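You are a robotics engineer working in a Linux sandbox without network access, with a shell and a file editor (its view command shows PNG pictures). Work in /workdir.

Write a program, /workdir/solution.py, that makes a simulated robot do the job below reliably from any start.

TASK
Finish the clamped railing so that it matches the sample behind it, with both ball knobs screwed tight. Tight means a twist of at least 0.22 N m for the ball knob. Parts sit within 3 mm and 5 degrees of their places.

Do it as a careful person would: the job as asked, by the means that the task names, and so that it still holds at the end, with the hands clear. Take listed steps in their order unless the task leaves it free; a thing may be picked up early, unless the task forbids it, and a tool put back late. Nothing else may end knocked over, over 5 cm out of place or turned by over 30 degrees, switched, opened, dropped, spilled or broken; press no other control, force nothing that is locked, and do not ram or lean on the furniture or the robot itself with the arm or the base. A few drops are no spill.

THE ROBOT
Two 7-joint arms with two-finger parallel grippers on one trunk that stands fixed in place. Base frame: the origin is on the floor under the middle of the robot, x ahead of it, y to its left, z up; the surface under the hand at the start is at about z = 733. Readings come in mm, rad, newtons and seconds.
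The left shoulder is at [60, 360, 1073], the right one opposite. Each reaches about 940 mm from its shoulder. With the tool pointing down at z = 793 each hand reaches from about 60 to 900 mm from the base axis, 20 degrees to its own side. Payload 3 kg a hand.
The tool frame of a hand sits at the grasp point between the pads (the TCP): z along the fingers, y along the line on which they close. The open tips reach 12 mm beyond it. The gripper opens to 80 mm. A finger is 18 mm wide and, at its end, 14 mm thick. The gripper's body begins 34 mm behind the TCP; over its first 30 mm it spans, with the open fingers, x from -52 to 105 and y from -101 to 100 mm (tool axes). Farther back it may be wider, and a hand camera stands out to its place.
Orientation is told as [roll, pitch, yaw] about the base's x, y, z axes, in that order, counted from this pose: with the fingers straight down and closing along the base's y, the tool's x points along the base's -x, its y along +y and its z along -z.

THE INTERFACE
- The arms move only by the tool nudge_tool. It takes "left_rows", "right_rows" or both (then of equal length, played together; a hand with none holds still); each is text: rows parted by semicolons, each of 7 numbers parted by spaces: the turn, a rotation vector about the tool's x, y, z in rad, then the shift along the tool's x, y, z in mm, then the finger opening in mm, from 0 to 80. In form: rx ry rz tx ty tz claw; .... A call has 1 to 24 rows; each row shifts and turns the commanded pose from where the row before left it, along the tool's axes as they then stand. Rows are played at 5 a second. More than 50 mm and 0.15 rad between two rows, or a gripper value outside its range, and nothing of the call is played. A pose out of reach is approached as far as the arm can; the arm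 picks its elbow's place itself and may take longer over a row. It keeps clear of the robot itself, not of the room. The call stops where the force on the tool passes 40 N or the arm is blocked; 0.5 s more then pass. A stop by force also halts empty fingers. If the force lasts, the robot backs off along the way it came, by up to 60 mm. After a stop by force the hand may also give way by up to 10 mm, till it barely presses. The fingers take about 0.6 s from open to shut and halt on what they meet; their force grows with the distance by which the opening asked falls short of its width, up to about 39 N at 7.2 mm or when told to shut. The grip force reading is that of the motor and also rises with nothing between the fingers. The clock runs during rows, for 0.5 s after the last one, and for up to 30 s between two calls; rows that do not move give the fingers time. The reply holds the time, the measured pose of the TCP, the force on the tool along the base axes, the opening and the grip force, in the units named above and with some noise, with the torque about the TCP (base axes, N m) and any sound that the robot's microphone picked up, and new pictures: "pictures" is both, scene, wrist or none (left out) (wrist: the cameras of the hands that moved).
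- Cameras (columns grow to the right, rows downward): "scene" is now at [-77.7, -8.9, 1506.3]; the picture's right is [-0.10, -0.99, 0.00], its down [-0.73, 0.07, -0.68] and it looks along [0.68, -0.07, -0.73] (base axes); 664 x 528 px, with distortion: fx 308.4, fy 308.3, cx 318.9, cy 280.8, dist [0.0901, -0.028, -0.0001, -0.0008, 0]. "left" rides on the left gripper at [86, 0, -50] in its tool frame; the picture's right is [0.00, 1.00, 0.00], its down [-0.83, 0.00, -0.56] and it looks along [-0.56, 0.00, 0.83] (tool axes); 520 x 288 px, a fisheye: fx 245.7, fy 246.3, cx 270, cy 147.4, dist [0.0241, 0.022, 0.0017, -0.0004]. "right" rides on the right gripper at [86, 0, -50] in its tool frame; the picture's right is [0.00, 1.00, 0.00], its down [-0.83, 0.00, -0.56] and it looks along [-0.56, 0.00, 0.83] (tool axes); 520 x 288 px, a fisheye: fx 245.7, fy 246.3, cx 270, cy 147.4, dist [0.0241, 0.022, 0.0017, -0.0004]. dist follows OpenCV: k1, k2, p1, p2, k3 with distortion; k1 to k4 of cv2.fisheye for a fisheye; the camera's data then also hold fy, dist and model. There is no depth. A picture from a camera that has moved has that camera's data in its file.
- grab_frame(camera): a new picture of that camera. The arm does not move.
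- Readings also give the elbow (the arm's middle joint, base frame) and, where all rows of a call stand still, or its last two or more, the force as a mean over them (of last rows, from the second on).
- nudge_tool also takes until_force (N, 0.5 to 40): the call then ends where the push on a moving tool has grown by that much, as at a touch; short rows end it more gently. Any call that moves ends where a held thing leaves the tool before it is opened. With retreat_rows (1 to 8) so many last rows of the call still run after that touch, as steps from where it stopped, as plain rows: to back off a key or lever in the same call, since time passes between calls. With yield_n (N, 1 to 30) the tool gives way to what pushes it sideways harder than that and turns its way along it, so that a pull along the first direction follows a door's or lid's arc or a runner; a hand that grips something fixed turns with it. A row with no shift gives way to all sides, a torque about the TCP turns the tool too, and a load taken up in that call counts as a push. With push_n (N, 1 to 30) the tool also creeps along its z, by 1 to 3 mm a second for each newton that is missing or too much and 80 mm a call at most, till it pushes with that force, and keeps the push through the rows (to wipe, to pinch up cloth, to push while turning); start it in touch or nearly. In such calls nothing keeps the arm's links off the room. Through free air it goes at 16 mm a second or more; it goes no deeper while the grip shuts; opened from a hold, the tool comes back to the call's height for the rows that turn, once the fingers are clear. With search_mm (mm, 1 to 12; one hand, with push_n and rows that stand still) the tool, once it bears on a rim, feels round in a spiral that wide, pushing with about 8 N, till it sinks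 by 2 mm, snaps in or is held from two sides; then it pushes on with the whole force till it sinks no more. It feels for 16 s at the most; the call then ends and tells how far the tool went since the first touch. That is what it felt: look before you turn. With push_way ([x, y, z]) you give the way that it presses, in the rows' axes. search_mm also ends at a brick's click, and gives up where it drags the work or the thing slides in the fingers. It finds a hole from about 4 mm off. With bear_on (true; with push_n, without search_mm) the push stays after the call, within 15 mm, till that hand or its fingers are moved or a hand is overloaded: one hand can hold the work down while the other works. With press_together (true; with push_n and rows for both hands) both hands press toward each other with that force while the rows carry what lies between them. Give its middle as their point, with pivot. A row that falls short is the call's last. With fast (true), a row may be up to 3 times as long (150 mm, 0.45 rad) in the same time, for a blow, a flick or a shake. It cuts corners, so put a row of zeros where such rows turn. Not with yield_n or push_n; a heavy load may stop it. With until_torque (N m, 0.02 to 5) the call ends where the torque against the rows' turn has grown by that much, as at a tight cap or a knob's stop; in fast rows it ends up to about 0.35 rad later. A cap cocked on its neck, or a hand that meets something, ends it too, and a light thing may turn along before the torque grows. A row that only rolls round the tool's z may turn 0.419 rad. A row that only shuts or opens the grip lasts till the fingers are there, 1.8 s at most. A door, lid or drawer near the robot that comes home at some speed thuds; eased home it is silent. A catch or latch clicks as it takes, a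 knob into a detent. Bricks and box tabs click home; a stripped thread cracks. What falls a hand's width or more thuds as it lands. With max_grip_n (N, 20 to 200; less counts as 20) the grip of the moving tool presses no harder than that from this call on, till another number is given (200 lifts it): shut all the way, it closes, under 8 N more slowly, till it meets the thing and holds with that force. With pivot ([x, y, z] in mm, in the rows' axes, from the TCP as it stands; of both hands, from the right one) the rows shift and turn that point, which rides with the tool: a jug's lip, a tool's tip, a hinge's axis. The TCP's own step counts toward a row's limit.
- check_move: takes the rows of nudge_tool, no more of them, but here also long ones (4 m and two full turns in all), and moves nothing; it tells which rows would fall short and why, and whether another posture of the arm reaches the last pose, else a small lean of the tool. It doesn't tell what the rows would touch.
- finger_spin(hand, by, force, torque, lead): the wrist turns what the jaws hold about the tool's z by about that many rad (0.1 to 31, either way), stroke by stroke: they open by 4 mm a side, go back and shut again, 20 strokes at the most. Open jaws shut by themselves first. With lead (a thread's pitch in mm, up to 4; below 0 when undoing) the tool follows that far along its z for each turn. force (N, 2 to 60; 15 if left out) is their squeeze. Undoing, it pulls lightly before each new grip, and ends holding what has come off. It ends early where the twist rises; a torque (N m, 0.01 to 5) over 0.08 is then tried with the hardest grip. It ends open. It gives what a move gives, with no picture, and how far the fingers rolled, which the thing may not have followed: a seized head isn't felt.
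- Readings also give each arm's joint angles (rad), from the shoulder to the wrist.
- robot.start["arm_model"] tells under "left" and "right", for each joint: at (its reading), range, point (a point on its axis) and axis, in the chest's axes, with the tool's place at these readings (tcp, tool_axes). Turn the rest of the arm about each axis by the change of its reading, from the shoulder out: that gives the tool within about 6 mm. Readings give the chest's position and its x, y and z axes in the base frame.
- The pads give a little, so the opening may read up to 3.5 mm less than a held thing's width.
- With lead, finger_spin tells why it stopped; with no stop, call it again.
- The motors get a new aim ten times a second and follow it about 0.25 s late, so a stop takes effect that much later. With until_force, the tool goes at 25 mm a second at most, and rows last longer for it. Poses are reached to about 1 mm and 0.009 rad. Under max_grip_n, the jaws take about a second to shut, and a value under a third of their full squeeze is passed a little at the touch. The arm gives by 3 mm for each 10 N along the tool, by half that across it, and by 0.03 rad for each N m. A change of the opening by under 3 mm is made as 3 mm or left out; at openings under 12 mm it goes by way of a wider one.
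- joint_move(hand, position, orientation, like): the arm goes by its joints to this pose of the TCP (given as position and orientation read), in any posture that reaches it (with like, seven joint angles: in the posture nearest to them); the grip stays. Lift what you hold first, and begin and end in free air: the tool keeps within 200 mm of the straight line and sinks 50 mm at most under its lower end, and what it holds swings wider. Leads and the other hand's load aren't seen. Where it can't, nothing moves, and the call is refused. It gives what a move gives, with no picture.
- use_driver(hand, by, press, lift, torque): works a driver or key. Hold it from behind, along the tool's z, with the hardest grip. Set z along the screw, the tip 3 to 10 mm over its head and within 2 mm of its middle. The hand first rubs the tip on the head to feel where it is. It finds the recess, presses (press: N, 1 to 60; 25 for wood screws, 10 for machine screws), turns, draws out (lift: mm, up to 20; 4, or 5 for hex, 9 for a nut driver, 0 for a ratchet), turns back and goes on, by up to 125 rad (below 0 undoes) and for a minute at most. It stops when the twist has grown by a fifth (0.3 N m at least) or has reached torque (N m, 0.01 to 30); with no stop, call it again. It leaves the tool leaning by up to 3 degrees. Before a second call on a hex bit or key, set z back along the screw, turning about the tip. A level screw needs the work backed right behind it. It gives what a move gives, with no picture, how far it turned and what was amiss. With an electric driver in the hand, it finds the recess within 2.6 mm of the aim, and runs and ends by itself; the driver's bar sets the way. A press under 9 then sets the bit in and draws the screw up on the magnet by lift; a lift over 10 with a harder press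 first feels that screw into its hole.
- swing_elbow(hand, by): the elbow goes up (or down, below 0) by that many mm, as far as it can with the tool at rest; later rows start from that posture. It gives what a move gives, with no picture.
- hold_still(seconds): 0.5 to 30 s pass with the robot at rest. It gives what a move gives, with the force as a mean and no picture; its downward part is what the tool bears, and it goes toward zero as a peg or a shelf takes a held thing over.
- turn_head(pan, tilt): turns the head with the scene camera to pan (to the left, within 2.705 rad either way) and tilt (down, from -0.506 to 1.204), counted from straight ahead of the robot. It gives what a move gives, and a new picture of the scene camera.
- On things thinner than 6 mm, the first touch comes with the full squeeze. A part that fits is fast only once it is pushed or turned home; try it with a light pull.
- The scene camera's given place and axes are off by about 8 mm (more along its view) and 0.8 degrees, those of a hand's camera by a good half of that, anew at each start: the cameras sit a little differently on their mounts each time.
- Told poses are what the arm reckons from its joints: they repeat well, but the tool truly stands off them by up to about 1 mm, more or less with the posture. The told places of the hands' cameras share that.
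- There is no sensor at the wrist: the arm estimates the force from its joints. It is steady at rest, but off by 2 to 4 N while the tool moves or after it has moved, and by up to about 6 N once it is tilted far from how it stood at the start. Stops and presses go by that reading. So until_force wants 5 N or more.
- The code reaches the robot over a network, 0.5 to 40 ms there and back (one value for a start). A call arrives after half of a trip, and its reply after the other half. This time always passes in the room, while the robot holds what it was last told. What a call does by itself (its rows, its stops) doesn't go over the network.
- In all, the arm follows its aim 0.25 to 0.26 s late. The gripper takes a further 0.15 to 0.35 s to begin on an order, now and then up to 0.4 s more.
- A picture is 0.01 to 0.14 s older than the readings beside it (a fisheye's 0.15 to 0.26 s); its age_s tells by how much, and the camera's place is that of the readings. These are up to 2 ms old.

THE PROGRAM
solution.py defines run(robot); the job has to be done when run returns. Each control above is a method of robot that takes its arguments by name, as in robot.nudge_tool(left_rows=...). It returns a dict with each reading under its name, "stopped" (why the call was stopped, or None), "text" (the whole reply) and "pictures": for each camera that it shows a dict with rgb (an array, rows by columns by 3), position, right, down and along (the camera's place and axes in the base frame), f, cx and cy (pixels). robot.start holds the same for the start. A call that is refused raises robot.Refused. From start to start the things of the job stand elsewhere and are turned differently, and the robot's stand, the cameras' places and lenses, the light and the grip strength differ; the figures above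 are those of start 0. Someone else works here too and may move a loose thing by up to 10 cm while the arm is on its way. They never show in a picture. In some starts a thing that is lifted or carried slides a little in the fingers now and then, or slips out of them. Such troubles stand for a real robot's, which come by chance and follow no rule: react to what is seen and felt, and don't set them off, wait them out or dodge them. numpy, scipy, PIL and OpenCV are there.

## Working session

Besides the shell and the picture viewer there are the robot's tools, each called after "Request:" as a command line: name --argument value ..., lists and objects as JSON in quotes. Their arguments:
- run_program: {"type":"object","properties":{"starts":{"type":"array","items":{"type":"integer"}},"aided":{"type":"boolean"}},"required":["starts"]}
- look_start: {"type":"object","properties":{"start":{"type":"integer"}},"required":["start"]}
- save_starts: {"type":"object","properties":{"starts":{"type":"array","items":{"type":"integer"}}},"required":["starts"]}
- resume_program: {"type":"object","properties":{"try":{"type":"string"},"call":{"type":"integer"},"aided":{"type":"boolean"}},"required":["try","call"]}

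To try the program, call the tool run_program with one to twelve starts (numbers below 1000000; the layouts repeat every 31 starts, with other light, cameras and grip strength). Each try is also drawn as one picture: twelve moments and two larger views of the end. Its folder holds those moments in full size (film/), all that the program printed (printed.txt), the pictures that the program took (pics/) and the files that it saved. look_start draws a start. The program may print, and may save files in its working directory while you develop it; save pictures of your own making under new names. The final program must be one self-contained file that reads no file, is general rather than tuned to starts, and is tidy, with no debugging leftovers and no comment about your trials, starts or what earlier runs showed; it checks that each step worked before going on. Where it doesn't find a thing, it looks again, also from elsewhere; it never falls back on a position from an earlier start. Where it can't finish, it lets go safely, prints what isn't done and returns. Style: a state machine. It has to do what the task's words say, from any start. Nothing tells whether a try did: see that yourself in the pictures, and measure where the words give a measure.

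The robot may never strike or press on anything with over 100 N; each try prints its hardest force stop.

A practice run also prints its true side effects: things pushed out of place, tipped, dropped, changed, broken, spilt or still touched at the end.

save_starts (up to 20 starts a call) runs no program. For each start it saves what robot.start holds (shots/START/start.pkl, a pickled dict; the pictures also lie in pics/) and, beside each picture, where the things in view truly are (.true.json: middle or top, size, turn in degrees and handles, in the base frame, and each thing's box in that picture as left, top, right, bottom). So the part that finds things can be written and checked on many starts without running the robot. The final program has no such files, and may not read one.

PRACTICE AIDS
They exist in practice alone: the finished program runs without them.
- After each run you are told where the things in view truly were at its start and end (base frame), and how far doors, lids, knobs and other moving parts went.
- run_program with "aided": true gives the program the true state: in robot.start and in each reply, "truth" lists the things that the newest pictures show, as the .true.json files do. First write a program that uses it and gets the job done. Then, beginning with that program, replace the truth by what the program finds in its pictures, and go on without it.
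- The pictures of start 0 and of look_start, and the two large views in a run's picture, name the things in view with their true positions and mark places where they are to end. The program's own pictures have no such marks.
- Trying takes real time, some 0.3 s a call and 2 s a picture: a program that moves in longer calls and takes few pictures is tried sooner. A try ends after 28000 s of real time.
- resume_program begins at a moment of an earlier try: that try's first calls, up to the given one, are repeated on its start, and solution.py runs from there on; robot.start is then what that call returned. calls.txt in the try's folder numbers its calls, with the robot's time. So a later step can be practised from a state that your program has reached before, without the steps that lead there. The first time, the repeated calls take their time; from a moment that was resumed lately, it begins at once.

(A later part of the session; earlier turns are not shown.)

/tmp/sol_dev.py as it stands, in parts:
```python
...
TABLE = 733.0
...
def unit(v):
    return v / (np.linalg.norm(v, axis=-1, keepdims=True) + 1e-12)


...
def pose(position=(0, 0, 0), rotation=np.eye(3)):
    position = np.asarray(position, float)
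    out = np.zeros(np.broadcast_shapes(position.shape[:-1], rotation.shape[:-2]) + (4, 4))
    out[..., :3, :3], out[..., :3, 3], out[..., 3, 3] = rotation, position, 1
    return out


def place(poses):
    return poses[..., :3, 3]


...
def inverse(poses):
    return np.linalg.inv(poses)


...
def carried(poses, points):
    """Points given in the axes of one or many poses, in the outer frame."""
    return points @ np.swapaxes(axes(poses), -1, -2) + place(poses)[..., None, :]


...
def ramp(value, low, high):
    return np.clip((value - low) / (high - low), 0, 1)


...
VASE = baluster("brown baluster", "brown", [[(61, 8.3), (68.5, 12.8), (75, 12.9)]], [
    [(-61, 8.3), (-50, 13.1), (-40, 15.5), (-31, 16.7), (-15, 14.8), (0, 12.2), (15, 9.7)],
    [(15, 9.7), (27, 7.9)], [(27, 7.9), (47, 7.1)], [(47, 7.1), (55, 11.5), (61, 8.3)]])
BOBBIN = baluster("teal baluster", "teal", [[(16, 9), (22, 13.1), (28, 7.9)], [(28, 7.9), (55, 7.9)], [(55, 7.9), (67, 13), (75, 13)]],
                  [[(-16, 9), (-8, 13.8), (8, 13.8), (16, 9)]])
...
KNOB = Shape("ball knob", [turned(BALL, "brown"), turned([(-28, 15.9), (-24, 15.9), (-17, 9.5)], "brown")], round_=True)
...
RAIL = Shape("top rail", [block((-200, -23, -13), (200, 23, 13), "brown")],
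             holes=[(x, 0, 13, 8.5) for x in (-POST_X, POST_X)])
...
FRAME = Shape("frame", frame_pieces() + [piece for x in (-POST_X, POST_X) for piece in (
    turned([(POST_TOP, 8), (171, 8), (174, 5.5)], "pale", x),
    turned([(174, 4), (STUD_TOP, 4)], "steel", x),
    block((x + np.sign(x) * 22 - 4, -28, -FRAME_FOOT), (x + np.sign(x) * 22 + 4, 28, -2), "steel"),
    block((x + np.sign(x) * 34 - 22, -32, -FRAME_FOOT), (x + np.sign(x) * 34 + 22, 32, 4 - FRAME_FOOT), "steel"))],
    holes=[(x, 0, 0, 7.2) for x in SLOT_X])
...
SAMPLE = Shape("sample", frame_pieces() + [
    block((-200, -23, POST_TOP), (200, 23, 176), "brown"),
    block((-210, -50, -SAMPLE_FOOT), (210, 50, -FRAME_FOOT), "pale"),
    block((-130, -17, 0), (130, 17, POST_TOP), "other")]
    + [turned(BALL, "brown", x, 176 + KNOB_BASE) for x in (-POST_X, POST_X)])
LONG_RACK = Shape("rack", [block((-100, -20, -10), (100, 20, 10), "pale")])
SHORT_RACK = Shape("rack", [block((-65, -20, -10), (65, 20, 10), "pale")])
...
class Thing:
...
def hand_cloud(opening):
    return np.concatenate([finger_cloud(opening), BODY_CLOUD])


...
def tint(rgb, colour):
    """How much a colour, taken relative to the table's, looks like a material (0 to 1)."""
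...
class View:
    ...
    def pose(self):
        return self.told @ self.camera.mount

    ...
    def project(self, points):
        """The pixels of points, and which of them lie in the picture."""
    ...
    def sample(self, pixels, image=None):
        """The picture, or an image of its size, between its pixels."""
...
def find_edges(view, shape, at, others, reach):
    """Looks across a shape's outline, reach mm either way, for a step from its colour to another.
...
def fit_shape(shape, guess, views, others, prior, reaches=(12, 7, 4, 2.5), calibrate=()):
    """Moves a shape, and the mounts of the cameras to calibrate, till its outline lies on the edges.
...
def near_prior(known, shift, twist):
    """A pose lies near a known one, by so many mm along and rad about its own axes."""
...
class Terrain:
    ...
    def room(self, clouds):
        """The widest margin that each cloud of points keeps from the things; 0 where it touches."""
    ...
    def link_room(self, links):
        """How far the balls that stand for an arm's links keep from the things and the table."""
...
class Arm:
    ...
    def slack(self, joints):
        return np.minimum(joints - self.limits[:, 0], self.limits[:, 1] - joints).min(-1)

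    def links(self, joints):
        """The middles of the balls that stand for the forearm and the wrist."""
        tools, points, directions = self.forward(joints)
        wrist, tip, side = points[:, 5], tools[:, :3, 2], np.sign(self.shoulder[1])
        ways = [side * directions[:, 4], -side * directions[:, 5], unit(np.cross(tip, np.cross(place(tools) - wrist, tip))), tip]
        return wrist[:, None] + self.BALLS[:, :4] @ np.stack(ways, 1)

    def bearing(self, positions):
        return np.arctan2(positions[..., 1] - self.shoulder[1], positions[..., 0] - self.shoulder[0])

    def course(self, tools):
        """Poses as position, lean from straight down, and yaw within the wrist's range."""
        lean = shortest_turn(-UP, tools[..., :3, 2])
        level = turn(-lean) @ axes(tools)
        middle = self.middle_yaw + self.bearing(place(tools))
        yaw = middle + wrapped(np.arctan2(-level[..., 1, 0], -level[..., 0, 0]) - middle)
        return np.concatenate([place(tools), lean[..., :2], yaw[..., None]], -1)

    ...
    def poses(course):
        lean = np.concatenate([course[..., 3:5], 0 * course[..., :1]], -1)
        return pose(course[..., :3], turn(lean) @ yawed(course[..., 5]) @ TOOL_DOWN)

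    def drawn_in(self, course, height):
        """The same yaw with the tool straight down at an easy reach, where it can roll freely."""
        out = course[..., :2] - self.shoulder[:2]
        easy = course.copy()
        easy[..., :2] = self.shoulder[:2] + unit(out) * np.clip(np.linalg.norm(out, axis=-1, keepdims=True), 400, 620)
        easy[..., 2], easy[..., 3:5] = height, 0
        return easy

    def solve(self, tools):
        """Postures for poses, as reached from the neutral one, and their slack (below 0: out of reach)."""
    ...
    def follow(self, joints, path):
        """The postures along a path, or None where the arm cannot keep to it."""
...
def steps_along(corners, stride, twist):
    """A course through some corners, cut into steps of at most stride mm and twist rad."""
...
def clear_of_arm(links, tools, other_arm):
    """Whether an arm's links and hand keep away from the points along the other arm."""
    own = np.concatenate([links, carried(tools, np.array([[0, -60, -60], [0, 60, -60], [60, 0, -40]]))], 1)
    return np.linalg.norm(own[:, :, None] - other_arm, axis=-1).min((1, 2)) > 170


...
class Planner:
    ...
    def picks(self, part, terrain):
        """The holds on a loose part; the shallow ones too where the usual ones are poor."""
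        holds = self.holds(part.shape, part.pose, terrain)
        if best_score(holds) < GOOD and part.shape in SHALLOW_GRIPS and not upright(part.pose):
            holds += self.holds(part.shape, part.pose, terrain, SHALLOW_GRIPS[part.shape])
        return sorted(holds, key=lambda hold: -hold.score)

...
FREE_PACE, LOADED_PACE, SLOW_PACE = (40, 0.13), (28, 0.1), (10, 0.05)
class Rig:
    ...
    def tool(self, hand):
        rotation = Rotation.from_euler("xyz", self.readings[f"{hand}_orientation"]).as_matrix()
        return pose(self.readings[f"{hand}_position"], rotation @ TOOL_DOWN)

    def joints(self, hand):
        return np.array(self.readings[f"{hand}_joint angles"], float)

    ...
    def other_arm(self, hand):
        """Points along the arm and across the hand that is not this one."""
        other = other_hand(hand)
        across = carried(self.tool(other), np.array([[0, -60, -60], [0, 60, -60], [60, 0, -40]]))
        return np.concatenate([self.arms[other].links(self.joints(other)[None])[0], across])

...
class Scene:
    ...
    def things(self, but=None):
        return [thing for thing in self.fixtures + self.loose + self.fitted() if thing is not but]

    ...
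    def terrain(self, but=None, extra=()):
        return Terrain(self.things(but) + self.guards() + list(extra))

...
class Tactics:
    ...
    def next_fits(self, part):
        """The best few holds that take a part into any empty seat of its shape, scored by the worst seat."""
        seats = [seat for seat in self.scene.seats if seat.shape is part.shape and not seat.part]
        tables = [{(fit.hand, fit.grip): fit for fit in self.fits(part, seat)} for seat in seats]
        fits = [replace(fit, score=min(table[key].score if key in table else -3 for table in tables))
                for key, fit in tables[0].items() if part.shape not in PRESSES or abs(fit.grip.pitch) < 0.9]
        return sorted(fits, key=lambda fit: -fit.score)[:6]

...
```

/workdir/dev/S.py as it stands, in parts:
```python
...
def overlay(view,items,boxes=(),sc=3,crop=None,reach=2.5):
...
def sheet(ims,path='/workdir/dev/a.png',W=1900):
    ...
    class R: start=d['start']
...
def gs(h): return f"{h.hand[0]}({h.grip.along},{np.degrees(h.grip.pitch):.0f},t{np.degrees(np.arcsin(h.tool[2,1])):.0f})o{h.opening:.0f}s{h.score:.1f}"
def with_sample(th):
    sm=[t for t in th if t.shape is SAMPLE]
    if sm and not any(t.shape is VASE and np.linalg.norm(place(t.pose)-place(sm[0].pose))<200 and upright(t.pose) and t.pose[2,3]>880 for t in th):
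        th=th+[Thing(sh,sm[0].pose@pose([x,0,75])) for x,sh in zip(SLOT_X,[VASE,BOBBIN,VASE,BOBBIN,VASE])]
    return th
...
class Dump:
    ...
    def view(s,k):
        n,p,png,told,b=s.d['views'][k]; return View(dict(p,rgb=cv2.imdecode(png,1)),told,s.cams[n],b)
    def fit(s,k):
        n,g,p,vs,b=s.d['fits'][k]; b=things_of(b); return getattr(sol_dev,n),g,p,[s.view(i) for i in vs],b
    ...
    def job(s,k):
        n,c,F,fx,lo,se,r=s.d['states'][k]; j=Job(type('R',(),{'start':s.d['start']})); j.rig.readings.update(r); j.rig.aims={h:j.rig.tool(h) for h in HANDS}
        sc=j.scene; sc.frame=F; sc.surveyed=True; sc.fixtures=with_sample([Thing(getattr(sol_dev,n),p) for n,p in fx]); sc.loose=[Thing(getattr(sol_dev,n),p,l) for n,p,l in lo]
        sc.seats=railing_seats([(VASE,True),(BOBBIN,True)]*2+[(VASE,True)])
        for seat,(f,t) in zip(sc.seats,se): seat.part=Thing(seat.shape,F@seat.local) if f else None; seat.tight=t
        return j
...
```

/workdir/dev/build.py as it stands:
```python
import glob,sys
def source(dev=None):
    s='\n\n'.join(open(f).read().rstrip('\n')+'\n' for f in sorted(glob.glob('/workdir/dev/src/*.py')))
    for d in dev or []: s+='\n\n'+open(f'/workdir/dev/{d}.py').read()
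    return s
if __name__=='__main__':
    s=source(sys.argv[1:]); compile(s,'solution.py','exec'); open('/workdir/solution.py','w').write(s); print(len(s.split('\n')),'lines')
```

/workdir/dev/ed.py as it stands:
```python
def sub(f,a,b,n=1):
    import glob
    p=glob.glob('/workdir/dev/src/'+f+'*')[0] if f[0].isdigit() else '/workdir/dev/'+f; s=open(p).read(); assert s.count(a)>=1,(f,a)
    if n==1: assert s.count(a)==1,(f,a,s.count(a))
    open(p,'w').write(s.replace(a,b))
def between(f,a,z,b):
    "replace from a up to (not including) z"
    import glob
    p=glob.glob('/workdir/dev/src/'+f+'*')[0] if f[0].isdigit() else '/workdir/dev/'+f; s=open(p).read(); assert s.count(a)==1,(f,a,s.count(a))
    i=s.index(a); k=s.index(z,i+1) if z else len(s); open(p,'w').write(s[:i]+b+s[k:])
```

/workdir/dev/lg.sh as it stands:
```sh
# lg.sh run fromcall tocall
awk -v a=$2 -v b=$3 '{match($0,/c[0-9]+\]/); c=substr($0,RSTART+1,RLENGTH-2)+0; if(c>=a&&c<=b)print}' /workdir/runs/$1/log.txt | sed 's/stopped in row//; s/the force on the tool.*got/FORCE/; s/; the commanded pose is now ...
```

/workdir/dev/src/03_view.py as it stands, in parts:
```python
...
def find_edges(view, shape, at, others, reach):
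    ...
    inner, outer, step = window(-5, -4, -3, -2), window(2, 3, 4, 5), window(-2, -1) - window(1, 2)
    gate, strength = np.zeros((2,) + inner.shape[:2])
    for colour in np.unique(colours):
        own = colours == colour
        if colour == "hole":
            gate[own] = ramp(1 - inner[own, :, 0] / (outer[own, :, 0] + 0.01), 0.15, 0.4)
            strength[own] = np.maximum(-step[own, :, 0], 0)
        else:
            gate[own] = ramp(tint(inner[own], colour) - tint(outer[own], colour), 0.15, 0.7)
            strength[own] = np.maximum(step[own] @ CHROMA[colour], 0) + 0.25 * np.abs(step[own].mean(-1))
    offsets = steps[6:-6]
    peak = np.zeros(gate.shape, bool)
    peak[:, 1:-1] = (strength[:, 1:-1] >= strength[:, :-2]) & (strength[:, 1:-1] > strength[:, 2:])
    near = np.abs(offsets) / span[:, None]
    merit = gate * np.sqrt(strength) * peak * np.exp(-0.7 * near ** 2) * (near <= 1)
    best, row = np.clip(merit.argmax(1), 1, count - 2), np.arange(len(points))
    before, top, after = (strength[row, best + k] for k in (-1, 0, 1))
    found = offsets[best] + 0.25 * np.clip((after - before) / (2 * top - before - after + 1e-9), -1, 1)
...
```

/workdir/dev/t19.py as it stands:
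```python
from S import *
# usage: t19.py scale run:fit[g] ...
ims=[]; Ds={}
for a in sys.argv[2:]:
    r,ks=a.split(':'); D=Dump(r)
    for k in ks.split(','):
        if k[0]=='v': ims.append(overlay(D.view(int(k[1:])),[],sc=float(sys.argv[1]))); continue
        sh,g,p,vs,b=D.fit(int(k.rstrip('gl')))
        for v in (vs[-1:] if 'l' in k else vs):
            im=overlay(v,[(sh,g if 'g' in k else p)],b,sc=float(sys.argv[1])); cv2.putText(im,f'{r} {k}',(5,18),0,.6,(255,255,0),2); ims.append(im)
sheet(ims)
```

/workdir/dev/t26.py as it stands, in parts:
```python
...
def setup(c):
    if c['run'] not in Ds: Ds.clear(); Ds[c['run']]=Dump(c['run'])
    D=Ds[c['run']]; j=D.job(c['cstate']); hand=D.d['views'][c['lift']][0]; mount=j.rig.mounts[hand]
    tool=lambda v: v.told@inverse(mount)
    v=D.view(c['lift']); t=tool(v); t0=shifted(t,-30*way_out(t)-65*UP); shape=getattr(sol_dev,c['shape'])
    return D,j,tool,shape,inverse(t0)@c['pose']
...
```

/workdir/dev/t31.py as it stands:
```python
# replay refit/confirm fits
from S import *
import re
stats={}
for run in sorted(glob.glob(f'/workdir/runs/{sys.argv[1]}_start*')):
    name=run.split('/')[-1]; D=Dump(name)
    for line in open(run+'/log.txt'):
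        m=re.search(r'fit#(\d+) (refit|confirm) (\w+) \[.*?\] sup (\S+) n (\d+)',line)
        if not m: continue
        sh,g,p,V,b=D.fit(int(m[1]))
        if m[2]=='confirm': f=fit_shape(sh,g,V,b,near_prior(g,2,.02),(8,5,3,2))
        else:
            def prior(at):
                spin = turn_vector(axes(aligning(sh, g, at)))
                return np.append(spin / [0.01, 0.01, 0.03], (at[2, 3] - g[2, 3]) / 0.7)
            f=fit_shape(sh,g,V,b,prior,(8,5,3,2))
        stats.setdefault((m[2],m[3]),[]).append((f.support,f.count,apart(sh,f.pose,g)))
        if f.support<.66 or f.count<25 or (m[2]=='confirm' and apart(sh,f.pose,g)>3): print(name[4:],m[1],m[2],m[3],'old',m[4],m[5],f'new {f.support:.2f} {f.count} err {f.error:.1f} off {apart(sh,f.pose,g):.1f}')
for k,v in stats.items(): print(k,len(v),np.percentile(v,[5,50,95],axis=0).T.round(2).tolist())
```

```bash
cd /workdir/dev; export OMP_NUM_THREADS=1 OPENBLAS_NUM_THREADS=1; python3 - <<'E'
from ed import *
between('S.py','    P,H=b; out=[]; i=0','    return with_sample(out)','''    P,H=b; out=[]; i=0
    while i<len(H):
        if np.allclose(H[i],VASE.halves[0],atol=.3):
            sh=VASE if H[i+2,2]>25 else BOBBIN; n=8 if sh is VASE else 9
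        else:
            sh=next(sh for sh in(FRAME,SAMPLE,KNOB,RAIL,LONG_RACK,SHORT_RACK) if len(H)-i>=len(sh.halves) and np.allclose(H[i:i+len(sh.halves)],sh.halves,atol=1)); n=len(sh.halves)
        out.append(Thing(sh,P[i]@inverse(sh.middles[0]))); i+=n
''')
E
python3 t31.py 019
```

```text
start0 6 refit VASE old 0.85 92 new 0.00 0 err 31.6 off 0.0
start12 4 refit VASE old 0.60 69 new 0.60 70 err 0.7 off 1.8
start12 5 refit VASE old 0.46 95 new 0.40 87 err 0.7 off 2.0
start12 6 refit VASE old 0.63 69 new 0.59 69 err 0.7 off 1.4
start12 7 refit VASE old 0.53 112 new 0.52 114 err 0.7 off 0.8
start12 8 refit VASE old 0.57 64 new 0.63 71 err 0.7 off 0.7
start12 9 refit VASE old 0.59 119 new 0.57 126 err 0.6 off 0.4
start12 10 refit VASE old 0.12 14 new 0.13 15 err 1.1 off 4.1
start12 13 refit VASE old 0.11 14 new 0.11 14 err 2.4 off 15.2
start12 14 refit VASE old 0.57 65 new 0.55 65 err 0.7 off 1.0
start12 15 refit VASE old 0.58 123 new 0.56 122 err 0.6 off 0.6
start12 16 refit VASE old 0.10 13 new 0.15 17 err 1.0 off 6.8
start12 19 refit VASE old 0.12 15 new 0.15 18 err 2.5 off 12.1
start12 25 refit VASE old 0.01 2 new 0.03 4 err 1.3 off 5.8
start12 50 confirm VASE old 0.90 99 new 0.77 89 err 0.9 off 3.3
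start12 68 refit KNOB old 0.49 54 new 0.49 54 err 0.8 off 0.1
start13 12 refit VASE old 0.93 85 new 0.04 4 err 2.5 off 0.7
start16 77 confirm KNOB old 0.98 40 new 1.00 21 err 1.7 off 0.8
start19 3 refit VASE old 0.90 128 new 0.03 4 err 1.7 off 4.9
start19 6 refit VASE old 0.73 109 new 0.61 86 err 1.0 off 9.8
start19 9 refit VASE old 0.87 122 new 0.00 0 err 31.6 off 11.4
start19 15 refit VASE old 0.82 123 new 0.32 46 err 0.9 off 11.8
start19 18 refit VASE old 0.76 113 new 0.36 49 err 1.0 off 11.1
start19 21 refit VASE old 0.50 73 new 0.21 28 err 1.0 off 12.4
start19 24 refit VASE old 0.86 118 new 0.03 4 err 2.6 off 8.7
start19 27 refit VASE old 0.79 119 new 0.30 43 err 0.9 off 11.1
start19 30 refit VASE old 0.59 87 new 0.20 26 err 1.0 off 13.3
start19 36 refit VASE old 0.86 120 new 0.21 30 err 1.6 off 7.2
start19 39 refit VASE old 0.21 26 new 0.11 14 err 0.7 off 7.2
start19 42 refit VASE old 0.13 20 new 0.17 24 err 0.9 off 4.9
start19 48 refit VASE old 0.77 112 new 0.32 48 err 1.1 off 20.1
start19 51 refit VASE old 0.89 124 new 0.27 39 err 1.3 off 7.5
start19 89 refit KNOB old 0.51 54 new 0.51 54 err 0.8 off 0.1
start20 6 refit VASE old 0.09 13 new 0.12 16 err 1.6 off 5.2
start20 9 refit VASE old 0.13 17 new 0.14 21 err 0.7 off 2.1
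start20 12 refit VASE old 0.19 20 new 0.21 26 err 1.8 off 7.7
start20 15 refit VASE old 0.70 107 new 0.22 26 err 0.8 off 10.2
start20 18 refit VASE old 0.34 45 new 0.29 38 err 0.9 off 5.4
start24 6 refit VASE old 0.82 94 new 0.60 71 err 0.9 off 23.9
start24 12 refit VASE old 0.93 101 new 0.52 63 err 1.1 off 26.0
start26 66 refit KNOB old 0.47 50 new 0.48 51 err 0.8 off 0.1
start4 15 refit VASE old 0.54 76 new 0.02 3 err 1.7 off 4.5
start4 30 confirm VASE old 0.65 53 new 0.57 41 err 1.2 off 1.7
start4 44 confirm BOBBIN old 0.49 90 new 0.55 107 err 0.7 off 0.9
start4 49 confirm BOBBIN old 0.61 112 new 0.57 108 err 0.8 off 1.5
start5 45 refit BOBBIN old 0.85 123 new 0.30 43 err 0.8 off 8.8
start5 48 refit BOBBIN old 0.18 21 new 0.09 12 err 1.4 off 4.8
start5 51 refit BOBBIN old 0.37 44 new 0.17 20 err 1.1 off 6.8
start5 54 refit BOBBIN old 0.11 15 new 0.10 15 err 1.3 off 6.9
start5 57 refit BOBBIN old 0.71 92 new 0.33 43 err 0.9 off 4.0
start5 82 refit KNOB old 0.49 54 new 0.49 54 err 0.7 off 0.2
('refit', 'VASE') 322 [[0.21, 0.9, 0.97], [26.0, 140.0, 268.0], [0.48, 1.19, 11.75]]
('confirm', 'VASE') 36 [[0.79, 0.9, 0.97], [33.0, 87.0, 112.5], [0.52, 1.33, 2.74]]
('refit', 'BOBBIN') 75 [[0.32, 0.89, 0.95], [43.0, 119.0, 250.4], [0.3, 0.88, 4.21]]
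('confirm', 'BOBBIN') 24 [[0.61, 0.9, 0.94], [100.2, 171.0, 192.85], [0.76, 1.35, 2.02]]
('refit', 'RAIL') 38 [[0.95, 0.99, 1.0], [101.85, 122.0, 177.6], [0.53, 1.27, 3.35]]
('confirm', 'RAIL') 12 [[0.82, 0.89, 0.97], [108.85, 149.5, 195.05], [0.68, 1.26, 2.03]]
('refit', 'KNOB') 68 [[0.64, 0.98, 1.0], [49.0, 54.0, 109.0], [0.14, 0.57, 1.62]]
('confirm', 'KNOB') 23 [[0.91, 1.0, 1.0], [28.3, 46.0, 57.9], [0.47, 1.02, 1.85]]
```

```bash
cd /workdir/dev; export OMP_NUM_THREADS=1 OPENBLAS_NUM_THREADS=1; python3 t19.py 1.2 019_start12:5,9l,68 019_start19:89l 019_start4:30,44
```

```text
(no output)
```

View /workdir/dev/a.png

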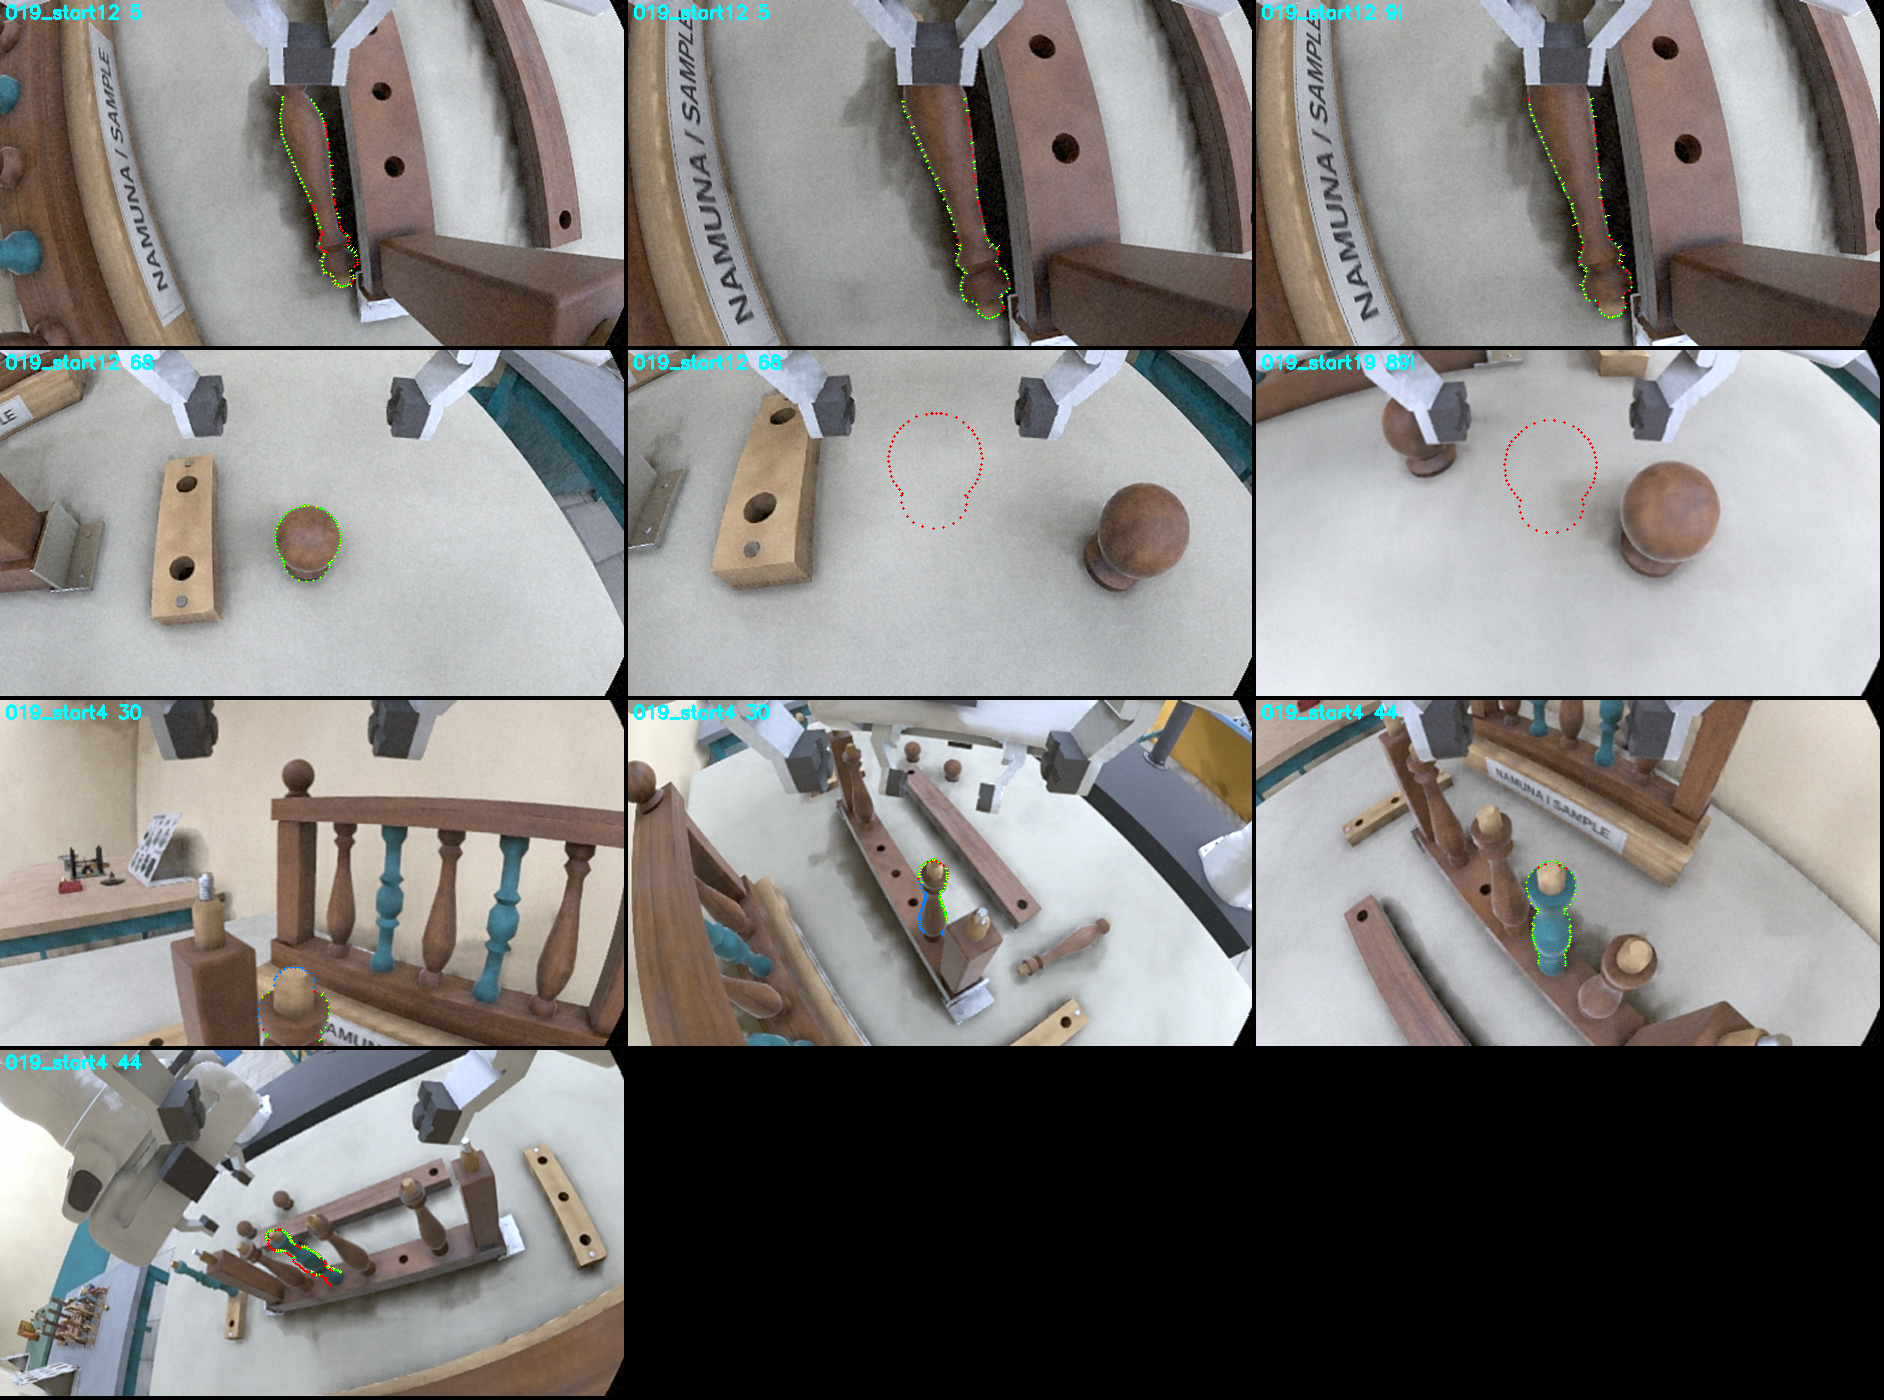

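```bash
cd /workdir/dev; export OMP_NUM_THREADS=1 OPENBLAS_NUM_THREADS=1; cat > t32.py <<'E'
from S import *
import re
D=Dump('019_start12'); sh,g,p,V,b=D.fit(5); v=V[1]
e=find_edges(v,sh,p,b,2.5); px=v.project(carried(p,e.points))[0]
for k in np.flatnonzero(e.weights<.3)[::6]:
    print(v.sample(px[k]+np.array([-4,-2,2,4])[:,None]*e.normals[k]).round(2).tolist())
for run in sorted(glob.glob(f'/workdir/runs/019_start*')):
    name=run.split('/')[-1]; D=Dump(name); R={}
    for line in open(run+'/log.txt'):
        m=re.search(r'fit#(\d+) confirm',line)
        if not m: continue
        sh,g,p,V,b=D.fit(int(m[1])); F=b[0].pose
        for k,v in zip(D.d['fits'][int(m[1])][3],V):
            f=fit_shape(FRAME,F,[v],b[1:]+[Thing(sh,g)],near_prior(F,1.5,.004),(6,4,2.5,2))
            d=carried(f.pose@inverse(F),place(g)[None])[0]-place(g); s=unit(place(g)-v.eye); d=d-s*(d@s)
            if f.count>25: R.setdefault(D.d['views'][k][0],[]).append(round(np.linalg.norm(d),1))
    print(name[4:],{k:[float(x) for x in v] for k,v in R.items()})
E
python3 t32.py
```

```text
[[0.4399999976158142, 0.3499999940395355, 0.27000001072883606], [0.33000001311302185, 0.27000001072883606, 0.2199999988079071], [0.0, 0.0, 0.0], [0.3499999940395355, 0.3700000047683716, 0.36000001430511475]]
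[[0.4699999988079071, 0.3499999940395355, 0.3199999928474426], [0.41999998688697815, 0.3199999928474426, 0.28999999165534973], [0.1599999964237213, 0.10000000149011612, 0.07999999821186066], [0.019999999552965164, 0.019999999552965164, 0.029999999329447746]]
[[0.5199999809265137, 0.3799999952316284, 0.33000001311302185], [0.5199999809265137, 0.3700000047683716, 0.33000001311302185], [0.23999999463558197, 0.17000000178813934, 0.1899999976158142], [0.10999999940395355, 0.09000000357627869, 0.09000000357627869]]
[[0.49000000953674316, 0.38999998569488525, 0.3700000047683716], [0.49000000953674316, 0.3799999952316284, 0.3700000047683716], [0.019999999552965164, 0.0, 0.0], [0.019999999552965164, 0.009999999776482582, 0.009999999776482582]]
[[0.36000001430511475, 0.23000000417232513, 0.14000000059604645], [0.41999998688697815, 0.3199999928474426, 0.25999999046325684], [0.10000000149011612, 0.05999999865889549, 0.019999999552965164], [0.12999999523162842, 0.07999999821186066, 0.05000000074505806]]
start0 {'left': [0.6, 0.3, 0.4, 1.0, 1.0, 0.3, 0.8], 'right': [1.5, 0.5, 0.1, 0.1, 0.7, 0.8]}
start12 {'left': [1.4, 1.1, 0.3, 0.9, 0.8, 0.4, 2.2], 'right': [0.2, 0.8, 0.4, 0.2, 0.6, 0.5]}
start13 {'left': [1.3, 0.7, 0.8, 1.8, 1.6, 0.5, 2.2], 'right': [0.1, 1.8, 0.3, 0.1, 0.2]}
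start16 {'right': [0.5, 0.6, 0.5, 0.1, 0.3, 1.0, 1.8, 0.6], 'left': [0.5, 0.2, 0.6, 0.3, 0.5]}
start19 {'right': [0.5, 1.1, 0.1, 0.4, 0.4, 2.5, 4.0], 'left': [0.6, 0.4, 0.3, 1.2, 0.5, 1.6, 1.0]}
start20 {'right': [0.5, 0.2, 0.6, 1.1, 0.2], 'left': [1.5, 0.9, 0.1, 0.4, 0.6, 0.2, 1.3, 0.7]}
start24 {'right': [1.0, 0.7, 0.4, 0.5], 'left': [0.7, 0.9, 0.4, 0.7, 1.1, 0.9, 0.7, 2.0]}
start26 {'right': [1.2, 1.6, 0.5, 0.7, 1.2, 0.6, 0.7, 0.8], 'left': [0.0, 0.6, 0.7, 0.5, 0.7, 0.6]}
start28 {'left': [1.3, 0.5, 0.5, 0.6, 1.4, 0.2], 'right': [0.9, 1.2, 0.5, 0.3, 1.1]}
start3 {'right': [0.6, 0.6, 0.8, 0.6, 0.3, 0.4], 'left': [1.3, 0.8, 0.2, 1.2, 0.3, 0.9, 2.5, 2.4]}
start4 {'left': [1.7, 1.7, 1.0, 1.6, 1.1], 'right': [0.7, 1.2, 0.4, 1.0, 0.4, 0.5]}
start5 {'left': [0.5, 0.2, 0.6, 0.6, 0.3, 1.4, 0.6, 1.3], 'right': [0.3, 0.4, 0.3, 1.2, 1.5, 0.3]}
```

```bash
cd /workdir/dev; export OMP_NUM_THREADS=1 OPENBLAS_NUM_THREADS=1; python3 - <<'E'
from ed import *
sub('03','''            gate[own] = ramp(tint(inner[own], colour) - tint(outer[own], colour), 0.15, 0.7)
''','''            lit = ramp(outer[own].sum(-1) / (inner[own].sum(-1) + 0.01), 0.3, 0.55)
            gate[own] = ramp(tint(inner[own], colour) - lit * tint(outer[own], colour), 0.15, 0.7)
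''')
E
python3 t31.py 019 | grep -v "start19\|start20\|start5 \|start24"; cat t8.py
```

```text
start0 6 refit VASE old 0.85 92 new 0.00 0 err 31.6 off 0.0
start12 10 refit VASE old 0.12 14 new 0.07 9 err 1.0 off 5.3
start12 13 refit VASE old 0.11 14 new 0.11 14 err 2.6 off 18.3
start12 16 refit VASE old 0.10 13 new 0.13 16 err 1.2 off 4.0
start12 19 refit VASE old 0.12 15 new 0.20 25 err 2.1 off 11.4
start12 25 refit VASE old 0.01 2 new 0.15 21 err 1.8 off 10.2
start12 50 confirm VASE old 0.90 99 new 0.78 90 err 0.9 off 3.3
start12 68 refit KNOB old 0.49 54 new 0.49 54 err 0.8 off 0.1
start13 12 refit VASE old 0.93 85 new 0.04 4 err 2.5 off 0.7
start16 77 confirm KNOB old 0.98 40 new 1.00 21 err 1.7 off 0.8
start26 66 refit KNOB old 0.47 50 new 0.48 51 err 0.8 off 0.1
start4 15 refit VASE old 0.54 76 new 0.02 3 err 1.7 off 4.5
start4 30 confirm VASE old 0.65 53 new 0.57 41 err 1.2 off 1.7
start4 44 confirm BOBBIN old 0.49 90 new 0.55 107 err 0.7 off 1.0
start4 49 confirm BOBBIN old 0.61 112 new 0.58 110 err 0.8 off 1.5
('refit', 'VASE') 322 [[0.21, 0.91, 0.97], [26.1, 141.0, 268.95], [0.49, 1.19, 11.69]]
('confirm', 'VASE') 36 [[0.79, 0.9, 0.97], [33.25, 87.0, 113.25], [0.52, 1.33, 2.74]]
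('refit', 'BOBBIN') 75 [[0.33, 0.89, 0.96], [46.9, 127.0, 249.7], [0.31, 0.86, 4.96]]
('confirm', 'BOBBIN') 24 [[0.62, 0.91, 0.94], [101.9, 171.5, 197.25], [0.76, 1.35, 2.11]]
('refit', 'RAIL') 38 [[0.97, 1.0, 1.0], [102.7, 122.0, 179.3], [0.54, 1.28, 3.34]]
('confirm', 'RAIL') 12 [[0.83, 0.89, 0.97], [108.85, 150.0, 195.05], [0.68, 1.26, 2.03]]
('refit', 'KNOB') 68 [[0.64, 0.98, 1.0], [49.0, 54.0, 109.0], [0.14, 0.57, 1.62]]
('confirm', 'KNOB') 23 [[0.91, 1.0, 1.0], [28.3, 46.0, 57.9], [0.47, 1.02, 1.85]]
from S import *
def err(t,parts):
    c=[p for p in parts if p.shape is t.shape]
    p=min(c,key=lambda p:np.linalg.norm(place(p.pose)-place(t.pose))); return np.linalg.norm(place(t.pose)-place(p.pose))
NAMES=['FRAME','SAMPLE','VASE','BOBBIN','KNOB','RAIL','LONG_RACK','SHORT_RACK']
if __name__=='__main__':
  for s in map(int,sys.argv[1:]):
    rig,V=load_views(s); F,parts,fixed=truth(s); vs=[v for t,n,v,r in V]; t0=time.time()
    F1=find_frame(vs[0]); t1=time.time()
    f=fit_shape(FRAME,F1,vs,NOBOX,level_prior(769,give=.5),reaches=(30,22,16,12,8,6,4,2.5,2),calibrate=list(rig.cameras.values())); t2=time.time()
    S=find_sample(vs,f.pose); known=[Thing(FRAME,f.pose),Thing(SAMPLE,S)]
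    pat=read_sample(vs,S,solids(known[:1])); t3=time.time()
    fo=find_parts(vs,f.pose,known,[VASE]*3+[BOBBIN]*2+[KNOB]*2+[RAIL,LONG_RACK,SHORT_RACK]); t4=time.time()
    print(s,(place(f.pose)-place(F)).round(1),round(f.support,2),pat and ''.join(p[0].name[0]+['','^'][not p[1]] for p in pat),len(fo),f'{t4-t3:.0f}s',' '.join(f'{t.shape.name[:2]}{err(t,parts):.0f}' for t in fo if t.shape.name!='rack'))
    pickle.dump([(NAMES[[getattr(sol_dev,n) for n in NAMES].index(t.shape)],t.pose) for t in known+fo],open(f'/tmp/found{s}.pkl','wb'))
```

```bash
cd /workdir/dev; export OMP_NUM_THREADS=1 OPENBLAS_NUM_THREADS=1; cat > t33.py <<'E'
from t26 import *
c=next(c for c in cases if c['run'].endswith('26') and c['lift']==71); D,j,tool,shape,h0=setup(c)
rig=j.rig; arm=rig.arms['right']; q=rig.joints('right'); print(q,arm.limits.T,arm.slack(q),arm.course(rig.tool('right')))
print(arm.solve(rig.tool('right')[None]))
T=j.scene.terrain(); load=carried(h0,shape.cloud)
first=arm.course(rig.aims['right'])
for h in (880,920,1000,1070):
  for up in (h,first[2]+40,0):
    a=first.copy(); a[2]=max(a[2],min(up,h)); e=arm.drawn_in(first,h)
    fine=arm.poses(steps_along([first,a,e],16,.08)); cl=carried(fine,np.concatenate([hand_cloud(25),load]))
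    P=arm.follow(q,arm.poses(steps_along([first,a,e],*LOADED_PACE)))
    print(h,round(up),T.room(cl).min(),(cl[...,2].min()-TABLE).round(),None if P is None else (arm.slack(P).min().round(2),T.link_room(arm.links(P)).min().round(),clear_of_arm(arm.links(P),arm.poses(steps_along([first,a,e],*LOADED_PACE)),rig.other_arm('right')).all()))
print(arm.course(rig.aims['right']),arm.middle_yaw,arm.bearing(first))
E
python3 t33.py; bash lg.sh 019_start28 330 420 | tail -32
```

```text
[0.04 0.25 0.61 2.54 1.82 0.51 0.48] [[-2.86 -1.73 -2.86  0.62 -2.86 -0.58 -3.65]
 [ 2.86  1.73  2.86  3.04  2.86  3.12  2.08]] 0.5008699999999999 [397.9  -38.3  844.9    0.82  -0.02  -1.59]
(array([[ 0.83,  0.21, -0.17,  2.55,  1.86,  0.66,  0.54]]), array([0.49]))
880 880 35.0 24.0 None
880 885 35.0 24.0 None
880 0 35.0 24.0 None
920 920 35.0 64.0 None
920 885 35.0 64.0 None
920 0 35.0 64.0 None
1000 1000 35.0 110.0 None
1000 885 35.0 108.0 None
1000 0 35.0 101.0 None
1070 1070 35.0 110.0 (np.float64(0.03), np.float64(190.0), np.True_)
1070 885 35.0 108.0 None
1070 0 35.0 104.0 None
[397.9  -38.3  844.9    0.82  -0.02  -1.59] 0.7852259351587798 0.7609027727564595
[726s c346] lower -> -0.0
[726s c346] RELEASE
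[733s c351] fit#49 confirm RAIL [110, 111] sup 0.85 n 156 err 0.7 moved [-0.1 -0.3 -0.4] 0.8
[733s c351] fit#50 frame_in FRAME [110, 111] sup 0.66 n 27 err 1.0 moved [-0.1 -0.1 -0. ] 0.1
[733s c351] CHOOSE
[742s c355] PICK ball knob [ 572. -275.3 761.2] r(0,90,t0)o63s2.8 seat 
[746s c357] fit#51 refit KNOB [113] sup 1.00 n 54 err 0.7 moved [ 0.2 -0.5 -0.1] 0.6
[750s c359] fit#52 refit KNOB [113, 114] sup 1.00 n 109 err 0.5 moved [-0.2 0. 0.5] 0.6
[760s c365] CARRY
[763s c366] FIT ball knob [ 571. -276.1 857.3] r(0,90,t0)o63s2.5 seat 
[770s c370] fit#53 frame_in FRAME [116, 117] sup 0.73 n 72 err 0.9 moved [-0.1 -0.1 0.1] 0.2
[772s c372] right {'until_force': 10} -> 5 (right hand): FORCE [ 690. -178.2 982.6] F [ 0.8 -0.2 1.2] w 38.4 
[772s c372] lower -> 8.0
[772s c372] SCREW
[825s c373] finger_spin right {'by': 14, 'force': 15, 'torque': 0.35, 'lead': 1.25} -> None [ 690.4 -178.6 980.4] F [ 0.7 -1. -0.4] w 58.1 13.998 
[886s c374] finger_spin right {'by': 14, 'force': 15, 'torque': 0.35, 'lead': 1.25} -> None [ 690.2 -177.9 978.1] F [0.8 0.9 0.3] w 58.5 13.998 
[934s c375] finger_spin right {'by': 14, 'force': 15, 'torque': 0.35, 'lead': 1.25} -> the twist at the wrist rose to the torque asked for [ 689.9 -178.2 976.1] F [ 0.9 0
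[947s c376] finger_spin right {'by': 14, 'force': 15, 'torque': 0.35, 'lead': 1.25} -> the twist at the wrist rose to the torque asked for [ 689.9 -178.4 976.1] F [0.9 0.
[953s c381] fit#54 confirm KNOB [118, 119] sup 1.00 n 55 err 0.5 moved [ 0.8 0.3 -0.6] 1.1
[953s c381] fit#55 frame_in FRAME [118, 119] sup 0.51 n 21 err 1.0 moved [ 0.3 -0.6 -0. ] 0.7
[953s c381] CHOOSE
[964s c386] PICK ball knob [ 488.5 -270.3 761.3] l(0,90,t-0)o63s2.8 seat 
[970s c389] fit#56 refit KNOB [121] sup 0.98 n 51 err 0.7 moved [ 0. 0.2 -0.2] 0.3
[974s c391] fit#57 refit KNOB [121, 122] sup 0.92 n 100 err 0.4 moved [0.1 0.1 0. ] 0.2
[984s c396] left {} -> 7 (left hand): the held thing left the tool [ 487.7 -269.9 850.5] F [-0.1 0.1 -1.9] w 18.6 
[984s c396] SETBACK the ball knob did not come up: 7 (left hand): the held thing left the tool
[984s c396] BACK_OFF
[986s c398] SETBACK the ball knob has left the fingers
[986s c398] BACK_OFF
[993s c401] SURVEY
[1026s c418] CHOOSE
[1026s c419] SURVEY
```

```bash
cd /workdir/dev; export OMP_NUM_THREADS=1 OPENBLAS_NUM_THREADS=1; cat > t34.py <<'E'
from S import *
D=Dump('019_start28')
for k,s in enumerate(D.d['states']):
    if s[1]>395: print(k,s[0],s[1],[(n,place(p).round(1),p[:3,2].round(2)) for n,p,l in s[4]])
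n=len(D.d['views']); print(n)
k=[k for k,s in enumerate(D.d['states']) if s[0]=='choose'][-1]; j=D.job(k)
if j.scene.loose:
    p=j.scene.loose[0]; T=j.scene.terrain(p); H=j.planner.picks(p,T); print([gs(h) for h in H]); print(j.tactics.next_fits(p))
    V=[D.view(i) for i in range(n-8,n)]
    sheet([overlay(v,[(KNOB,p.pose)],j.scene.things(p),sc=6,crop=20) for v in V if v.project(place(p.pose))[1]])
E
python3 t34.py
```

```text
65 back_off 396 []
66 back_off 398 []
67 survey 401 []
68 choose 418 [('KNOB', array([ 607. , -126.7,  752.9]), array([0.69, 0.7 , 0.19]))]
69 survey 419 [('KNOB', array([ 607. , -126.7,  752.9]), array([0.69, 0.7 , 0.19]))]
70 choose 435 [('KNOB', array([ 607.2, -126. ,  753. ]), array([0.69, 0.7 , 0.19]))]
71 survey 436 [('KNOB', array([ 607.2, -126. ,  753. ]), array([0.69, 0.7 , 0.19]))]
72 choose 453 [('KNOB', array([ 607.1, -126.1,  752.8]), array([0.67, 0.71, 0.19]))]
73 survey 454 [('KNOB', array([ 607.1, -126.1,  752.8]), array([0.67, 0.71, 0.19]))]
74 choose 469 [('KNOB', array([ 607.2, -126.2,  752.9]), array([0.69, 0.7 , 0.19]))]
75 give_up 470 [('KNOB', array([ 607.2, -126.2,  752.9]), array([0.69, 0.7 , 0.19]))]
156
[]
[Hold(hand='left', grip=Grip(tool=array([[ 1.,  0., -0.,  0.],
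       [ 0., -1.,  0.,  0.],
       [-0.,  0., -1.,  2.],
       [ 0.,  0.,  0.,  1.]]), width=np.float64(38.94968724903738), merit=0.3666666666666667, pitch=np.float64(1.5707963267948966), along=0), part_pose=array([[ -0.95,  -0.32,  -0.  , 689.78],
       [  0.32,  -0.95,  -0.  , 178.03],
       [ -0.  ,  -0.  ,   1.  , 973.4 ],
       [  0.  ,   0.  ,   0.  ,   1.  ]]), tool=array([[ -0.95,   0.32,   0.  , 689.77],
       [  0.32,   0.95,   0.  , 178.03],
       [ -0.  ,   0.  ,  -1.  , 975.4 ],
       [  0.  ,   0.  ,   0.  ,   1.  ]]), opening=np.float64(62.94968724903738), score=np.float64(2.8461669459394607)), Hold(hand='left', grip=Grip(tool=array([[-1.,  0., -0.,  0.],
       [ 0.,  1.,  0.,  0.],
       [ 0.,  0., -1.,  2.],
       [ 0.,  0.,  0.,  1.]]), width=np.float64(38.94968724903738), merit=0.3666666666666667, pitch=np.float64(1.5707963267948966), along=0), part_pose=array([[  0.95,   0.32,  -0.  , 689.78],
       [ -0.32,   0.95,  -0.  , 178.03],
       [  0.  ,   0.  ,   1.  , 973.4 ],
       [  0.  ,   0.  ,   0.  ,   1.  ]]), tool=array([[ -0.95,   0.32,   0.  , 689.77],
       [  0.32,   0.95,   0.  , 178.03],
       [ -0.  ,   0.  ,  -1.  , 975.4 ],
       [  0.  ,   0.  ,   0.  ,   1.  ]]), opening=np.float64(62.94968724903738), score=np.float64(2.8461669459394607))]
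```

```bash
cd /workdir; grep -h -B3 "left the tool \[" runs/019_*/log.txt | grep -v "fit#\|--" | sed 's/stopped in row//; s/   */ /g; s/nudge_tool //' | cut -c1-140; grep -l "left the tool" runs/019_*/log.txt; grep -h "has left" runs/019_*/log.txt | wc -l; ls runs/019_start28; sed -n 1,60p runs/019_start28/printed.txt
```

```text
runs/019_start24/log.txt
runs/019_start26/log.txt
runs/019_start28/log.txt
runs/019_start5/log.txt
2
calls.txt
dump.pkl
film
film.png
log.txt
pics
printed.txt
solution.py
Setback: the left hand did not get there: stopped in row 15 (left hand): the held thing left the tool; the commanded pose is now the measured one.
Setback: the ball knob did not come up: stopped in row 7 (left hand): the held thing left the tool; the commanded pose is now the measured one.
Setback: the ball knob has left the fingers.
Not done: a ball knob is not in its place.
```

```bash
cd /workdir; for s in 24 26 28 5; do echo == $s; grep -h "PICK\|CARRY\|left the tool;\|FIT \|LAY_D" runs/019_start$s/log.txt | grep -v "SETBACK" | awk '/left the tool/{print p2; print p1; print} {p2=p1; p1=$0}' | sed 's/stopped in row//; s/   */ /g; s/nudge_tool //; s/: the held.*one / LEFT /' | cut -c1-130; grep -c PICK runs/019_start$s/log.txt; done
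```

```text
== 24
[400s c185] PICK brown baluster [570.8 -11.2 746.9] r(0,0,t-0)o52s2.3 
[420s c195] CARRY
[423s c196] right {} -> 9 (right hand) LEFT [515.9 -27.7 783.9] F [-3. 0.3 2.2] w 0.0 
[423s c196] right {} -> 9 (right hand) LEFT [515.9 -27.7 783.9] F [-3. 0.3 2.2] w 0.0 
[468s c221] PICK brown baluster [527.1 -12.5 748.2] r(71,45,t-0)o50s2.1 seat 
[489s c229] right {'until_force': 20} -> 4 (right hand) LEFT [509.7 -87.3 779.4] F [-2.8 -1.6 1.9] w 0.0 
12
== 26
[176s c74] LAY_DOWN brown baluster [798.7 91.8 840.6] l(-31,0,t-0)o58s2.5 
[193s c84] PICK brown baluster [ 429.6 -199.6 748.1] r(71,45,t0)o50s2.2 seat 
[214s c94] right {} -> 5 (right hand) LEFT [ 390.6 -134.3 817.8] F [-0.7 -2. -1.1] w 0.0 
[338s c148] FIT brown baluster [ 425.3 -190.7 840.3] r(71,45,t1)o40s1.6 seat 
[374s c169] PICK brown baluster [401.3 40.3 748.3] r(71,45,t0)o50s2.1 seat 
[390s c177] right {'until_force': 20} -> 4 (right hand) LEFT [398.3 -35.2 778.8] F [-1.2 0.2 0.1] w 0.0 
[521s c212] CARRY
[604s c236] PICK brown baluster [401.1 37.3 748.3] r(71,45,t0)o50s1.3 seat 
[627s c245] right {} -> 9 (right hand) LEFT [398. -37.2 845.2] F [-0.5 -2. 1. ] w 0.0 
[881s c365] PICK teal baluster [ 728.7 -308.5 827.2] r(71,90,t-0)o50s2.5 seat 
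[899s c375] CARRY
[904s c376] right {} -> 17 (right hand) LEFT [ 637.4 -80.3 1091.2] F [ 0.3 -2. 0.6] w 0.0 
20
== 28
[412s c193] PICK brown baluster [579.1 400.9 748.7] l(71,45,t-0)o50s2.1 seat 
[437s c204] CARRY
[441s c205] left {} -> 15 (left hand) LEFT [559.7 190.8 901.1] F [-0.6 0.4 -0.2] w 0.0 
[763s c366] FIT ball knob [ 571. -276.1 857.3] r(0,90,t0)o63s2.5 seat 
[964s c386] PICK ball knob [ 488.5 -270.3 761.3] l(0,90,t-0)o63s2.8 seat 
[984s c396] left {} -> 7 (left hand) LEFT [ 487.7 -269.9 850.5] F [-0.1 0.1 -1.9] w 18.6 
14
== 5
[174s c75] FIT brown baluster [529.3 29.6 840.2] l(71,45,t-0)o50s2.4 seat 
[214s c100] PICK brown baluster [624.2 261.3 748.6] l(71,45,t-0)o50s2.1 seat 
[233s c108] left {'until_force': 20} -> 5 (left hand) LEFT [574.2 319.4 780.1] F [ 0.5 -1.8 -2.6] w 0.0 
[547s c284] PICK teal baluster [ 829.9 -360.1 827.6] r(71,90,t0)o50s2.5 seat 
[566s c294] CARRY
[568s c295] right {} -> 6 (right hand) LEFT [ 736.1 -256.8 995.2] F [ 2.3 -1.6 0.3] w 0.0 
[943s c473] FIT teal baluster [ 760. -360.3 921.7] r(71,90,t-0)o50s2.4 seat 
[967s c487] PICK teal baluster [ 558.2 -409.2 746.5] r(71,45,t0)o50s2.3 seat 
[985s c496] right {} -> 9 (right hand) LEFT [ 623.6 -447.2 846.3] F [ 0.6 -2. 2. ] w 0.0 
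[1071s c533] FIT teal baluster [ 568.7 -412.5 839.6] l(71,45,t-0)o40s1.7 seat 
[1103s c552] PICK top rail [634.6 -41.6 746. ] r(0,-10,t-0)o70s1.9 seat 
[1121s c561] right {} -> 6 (right hand) LEFT [633.8 -41.1 833. ] F [ 2.6 -1.8 0.8] w 14.6 
18
```

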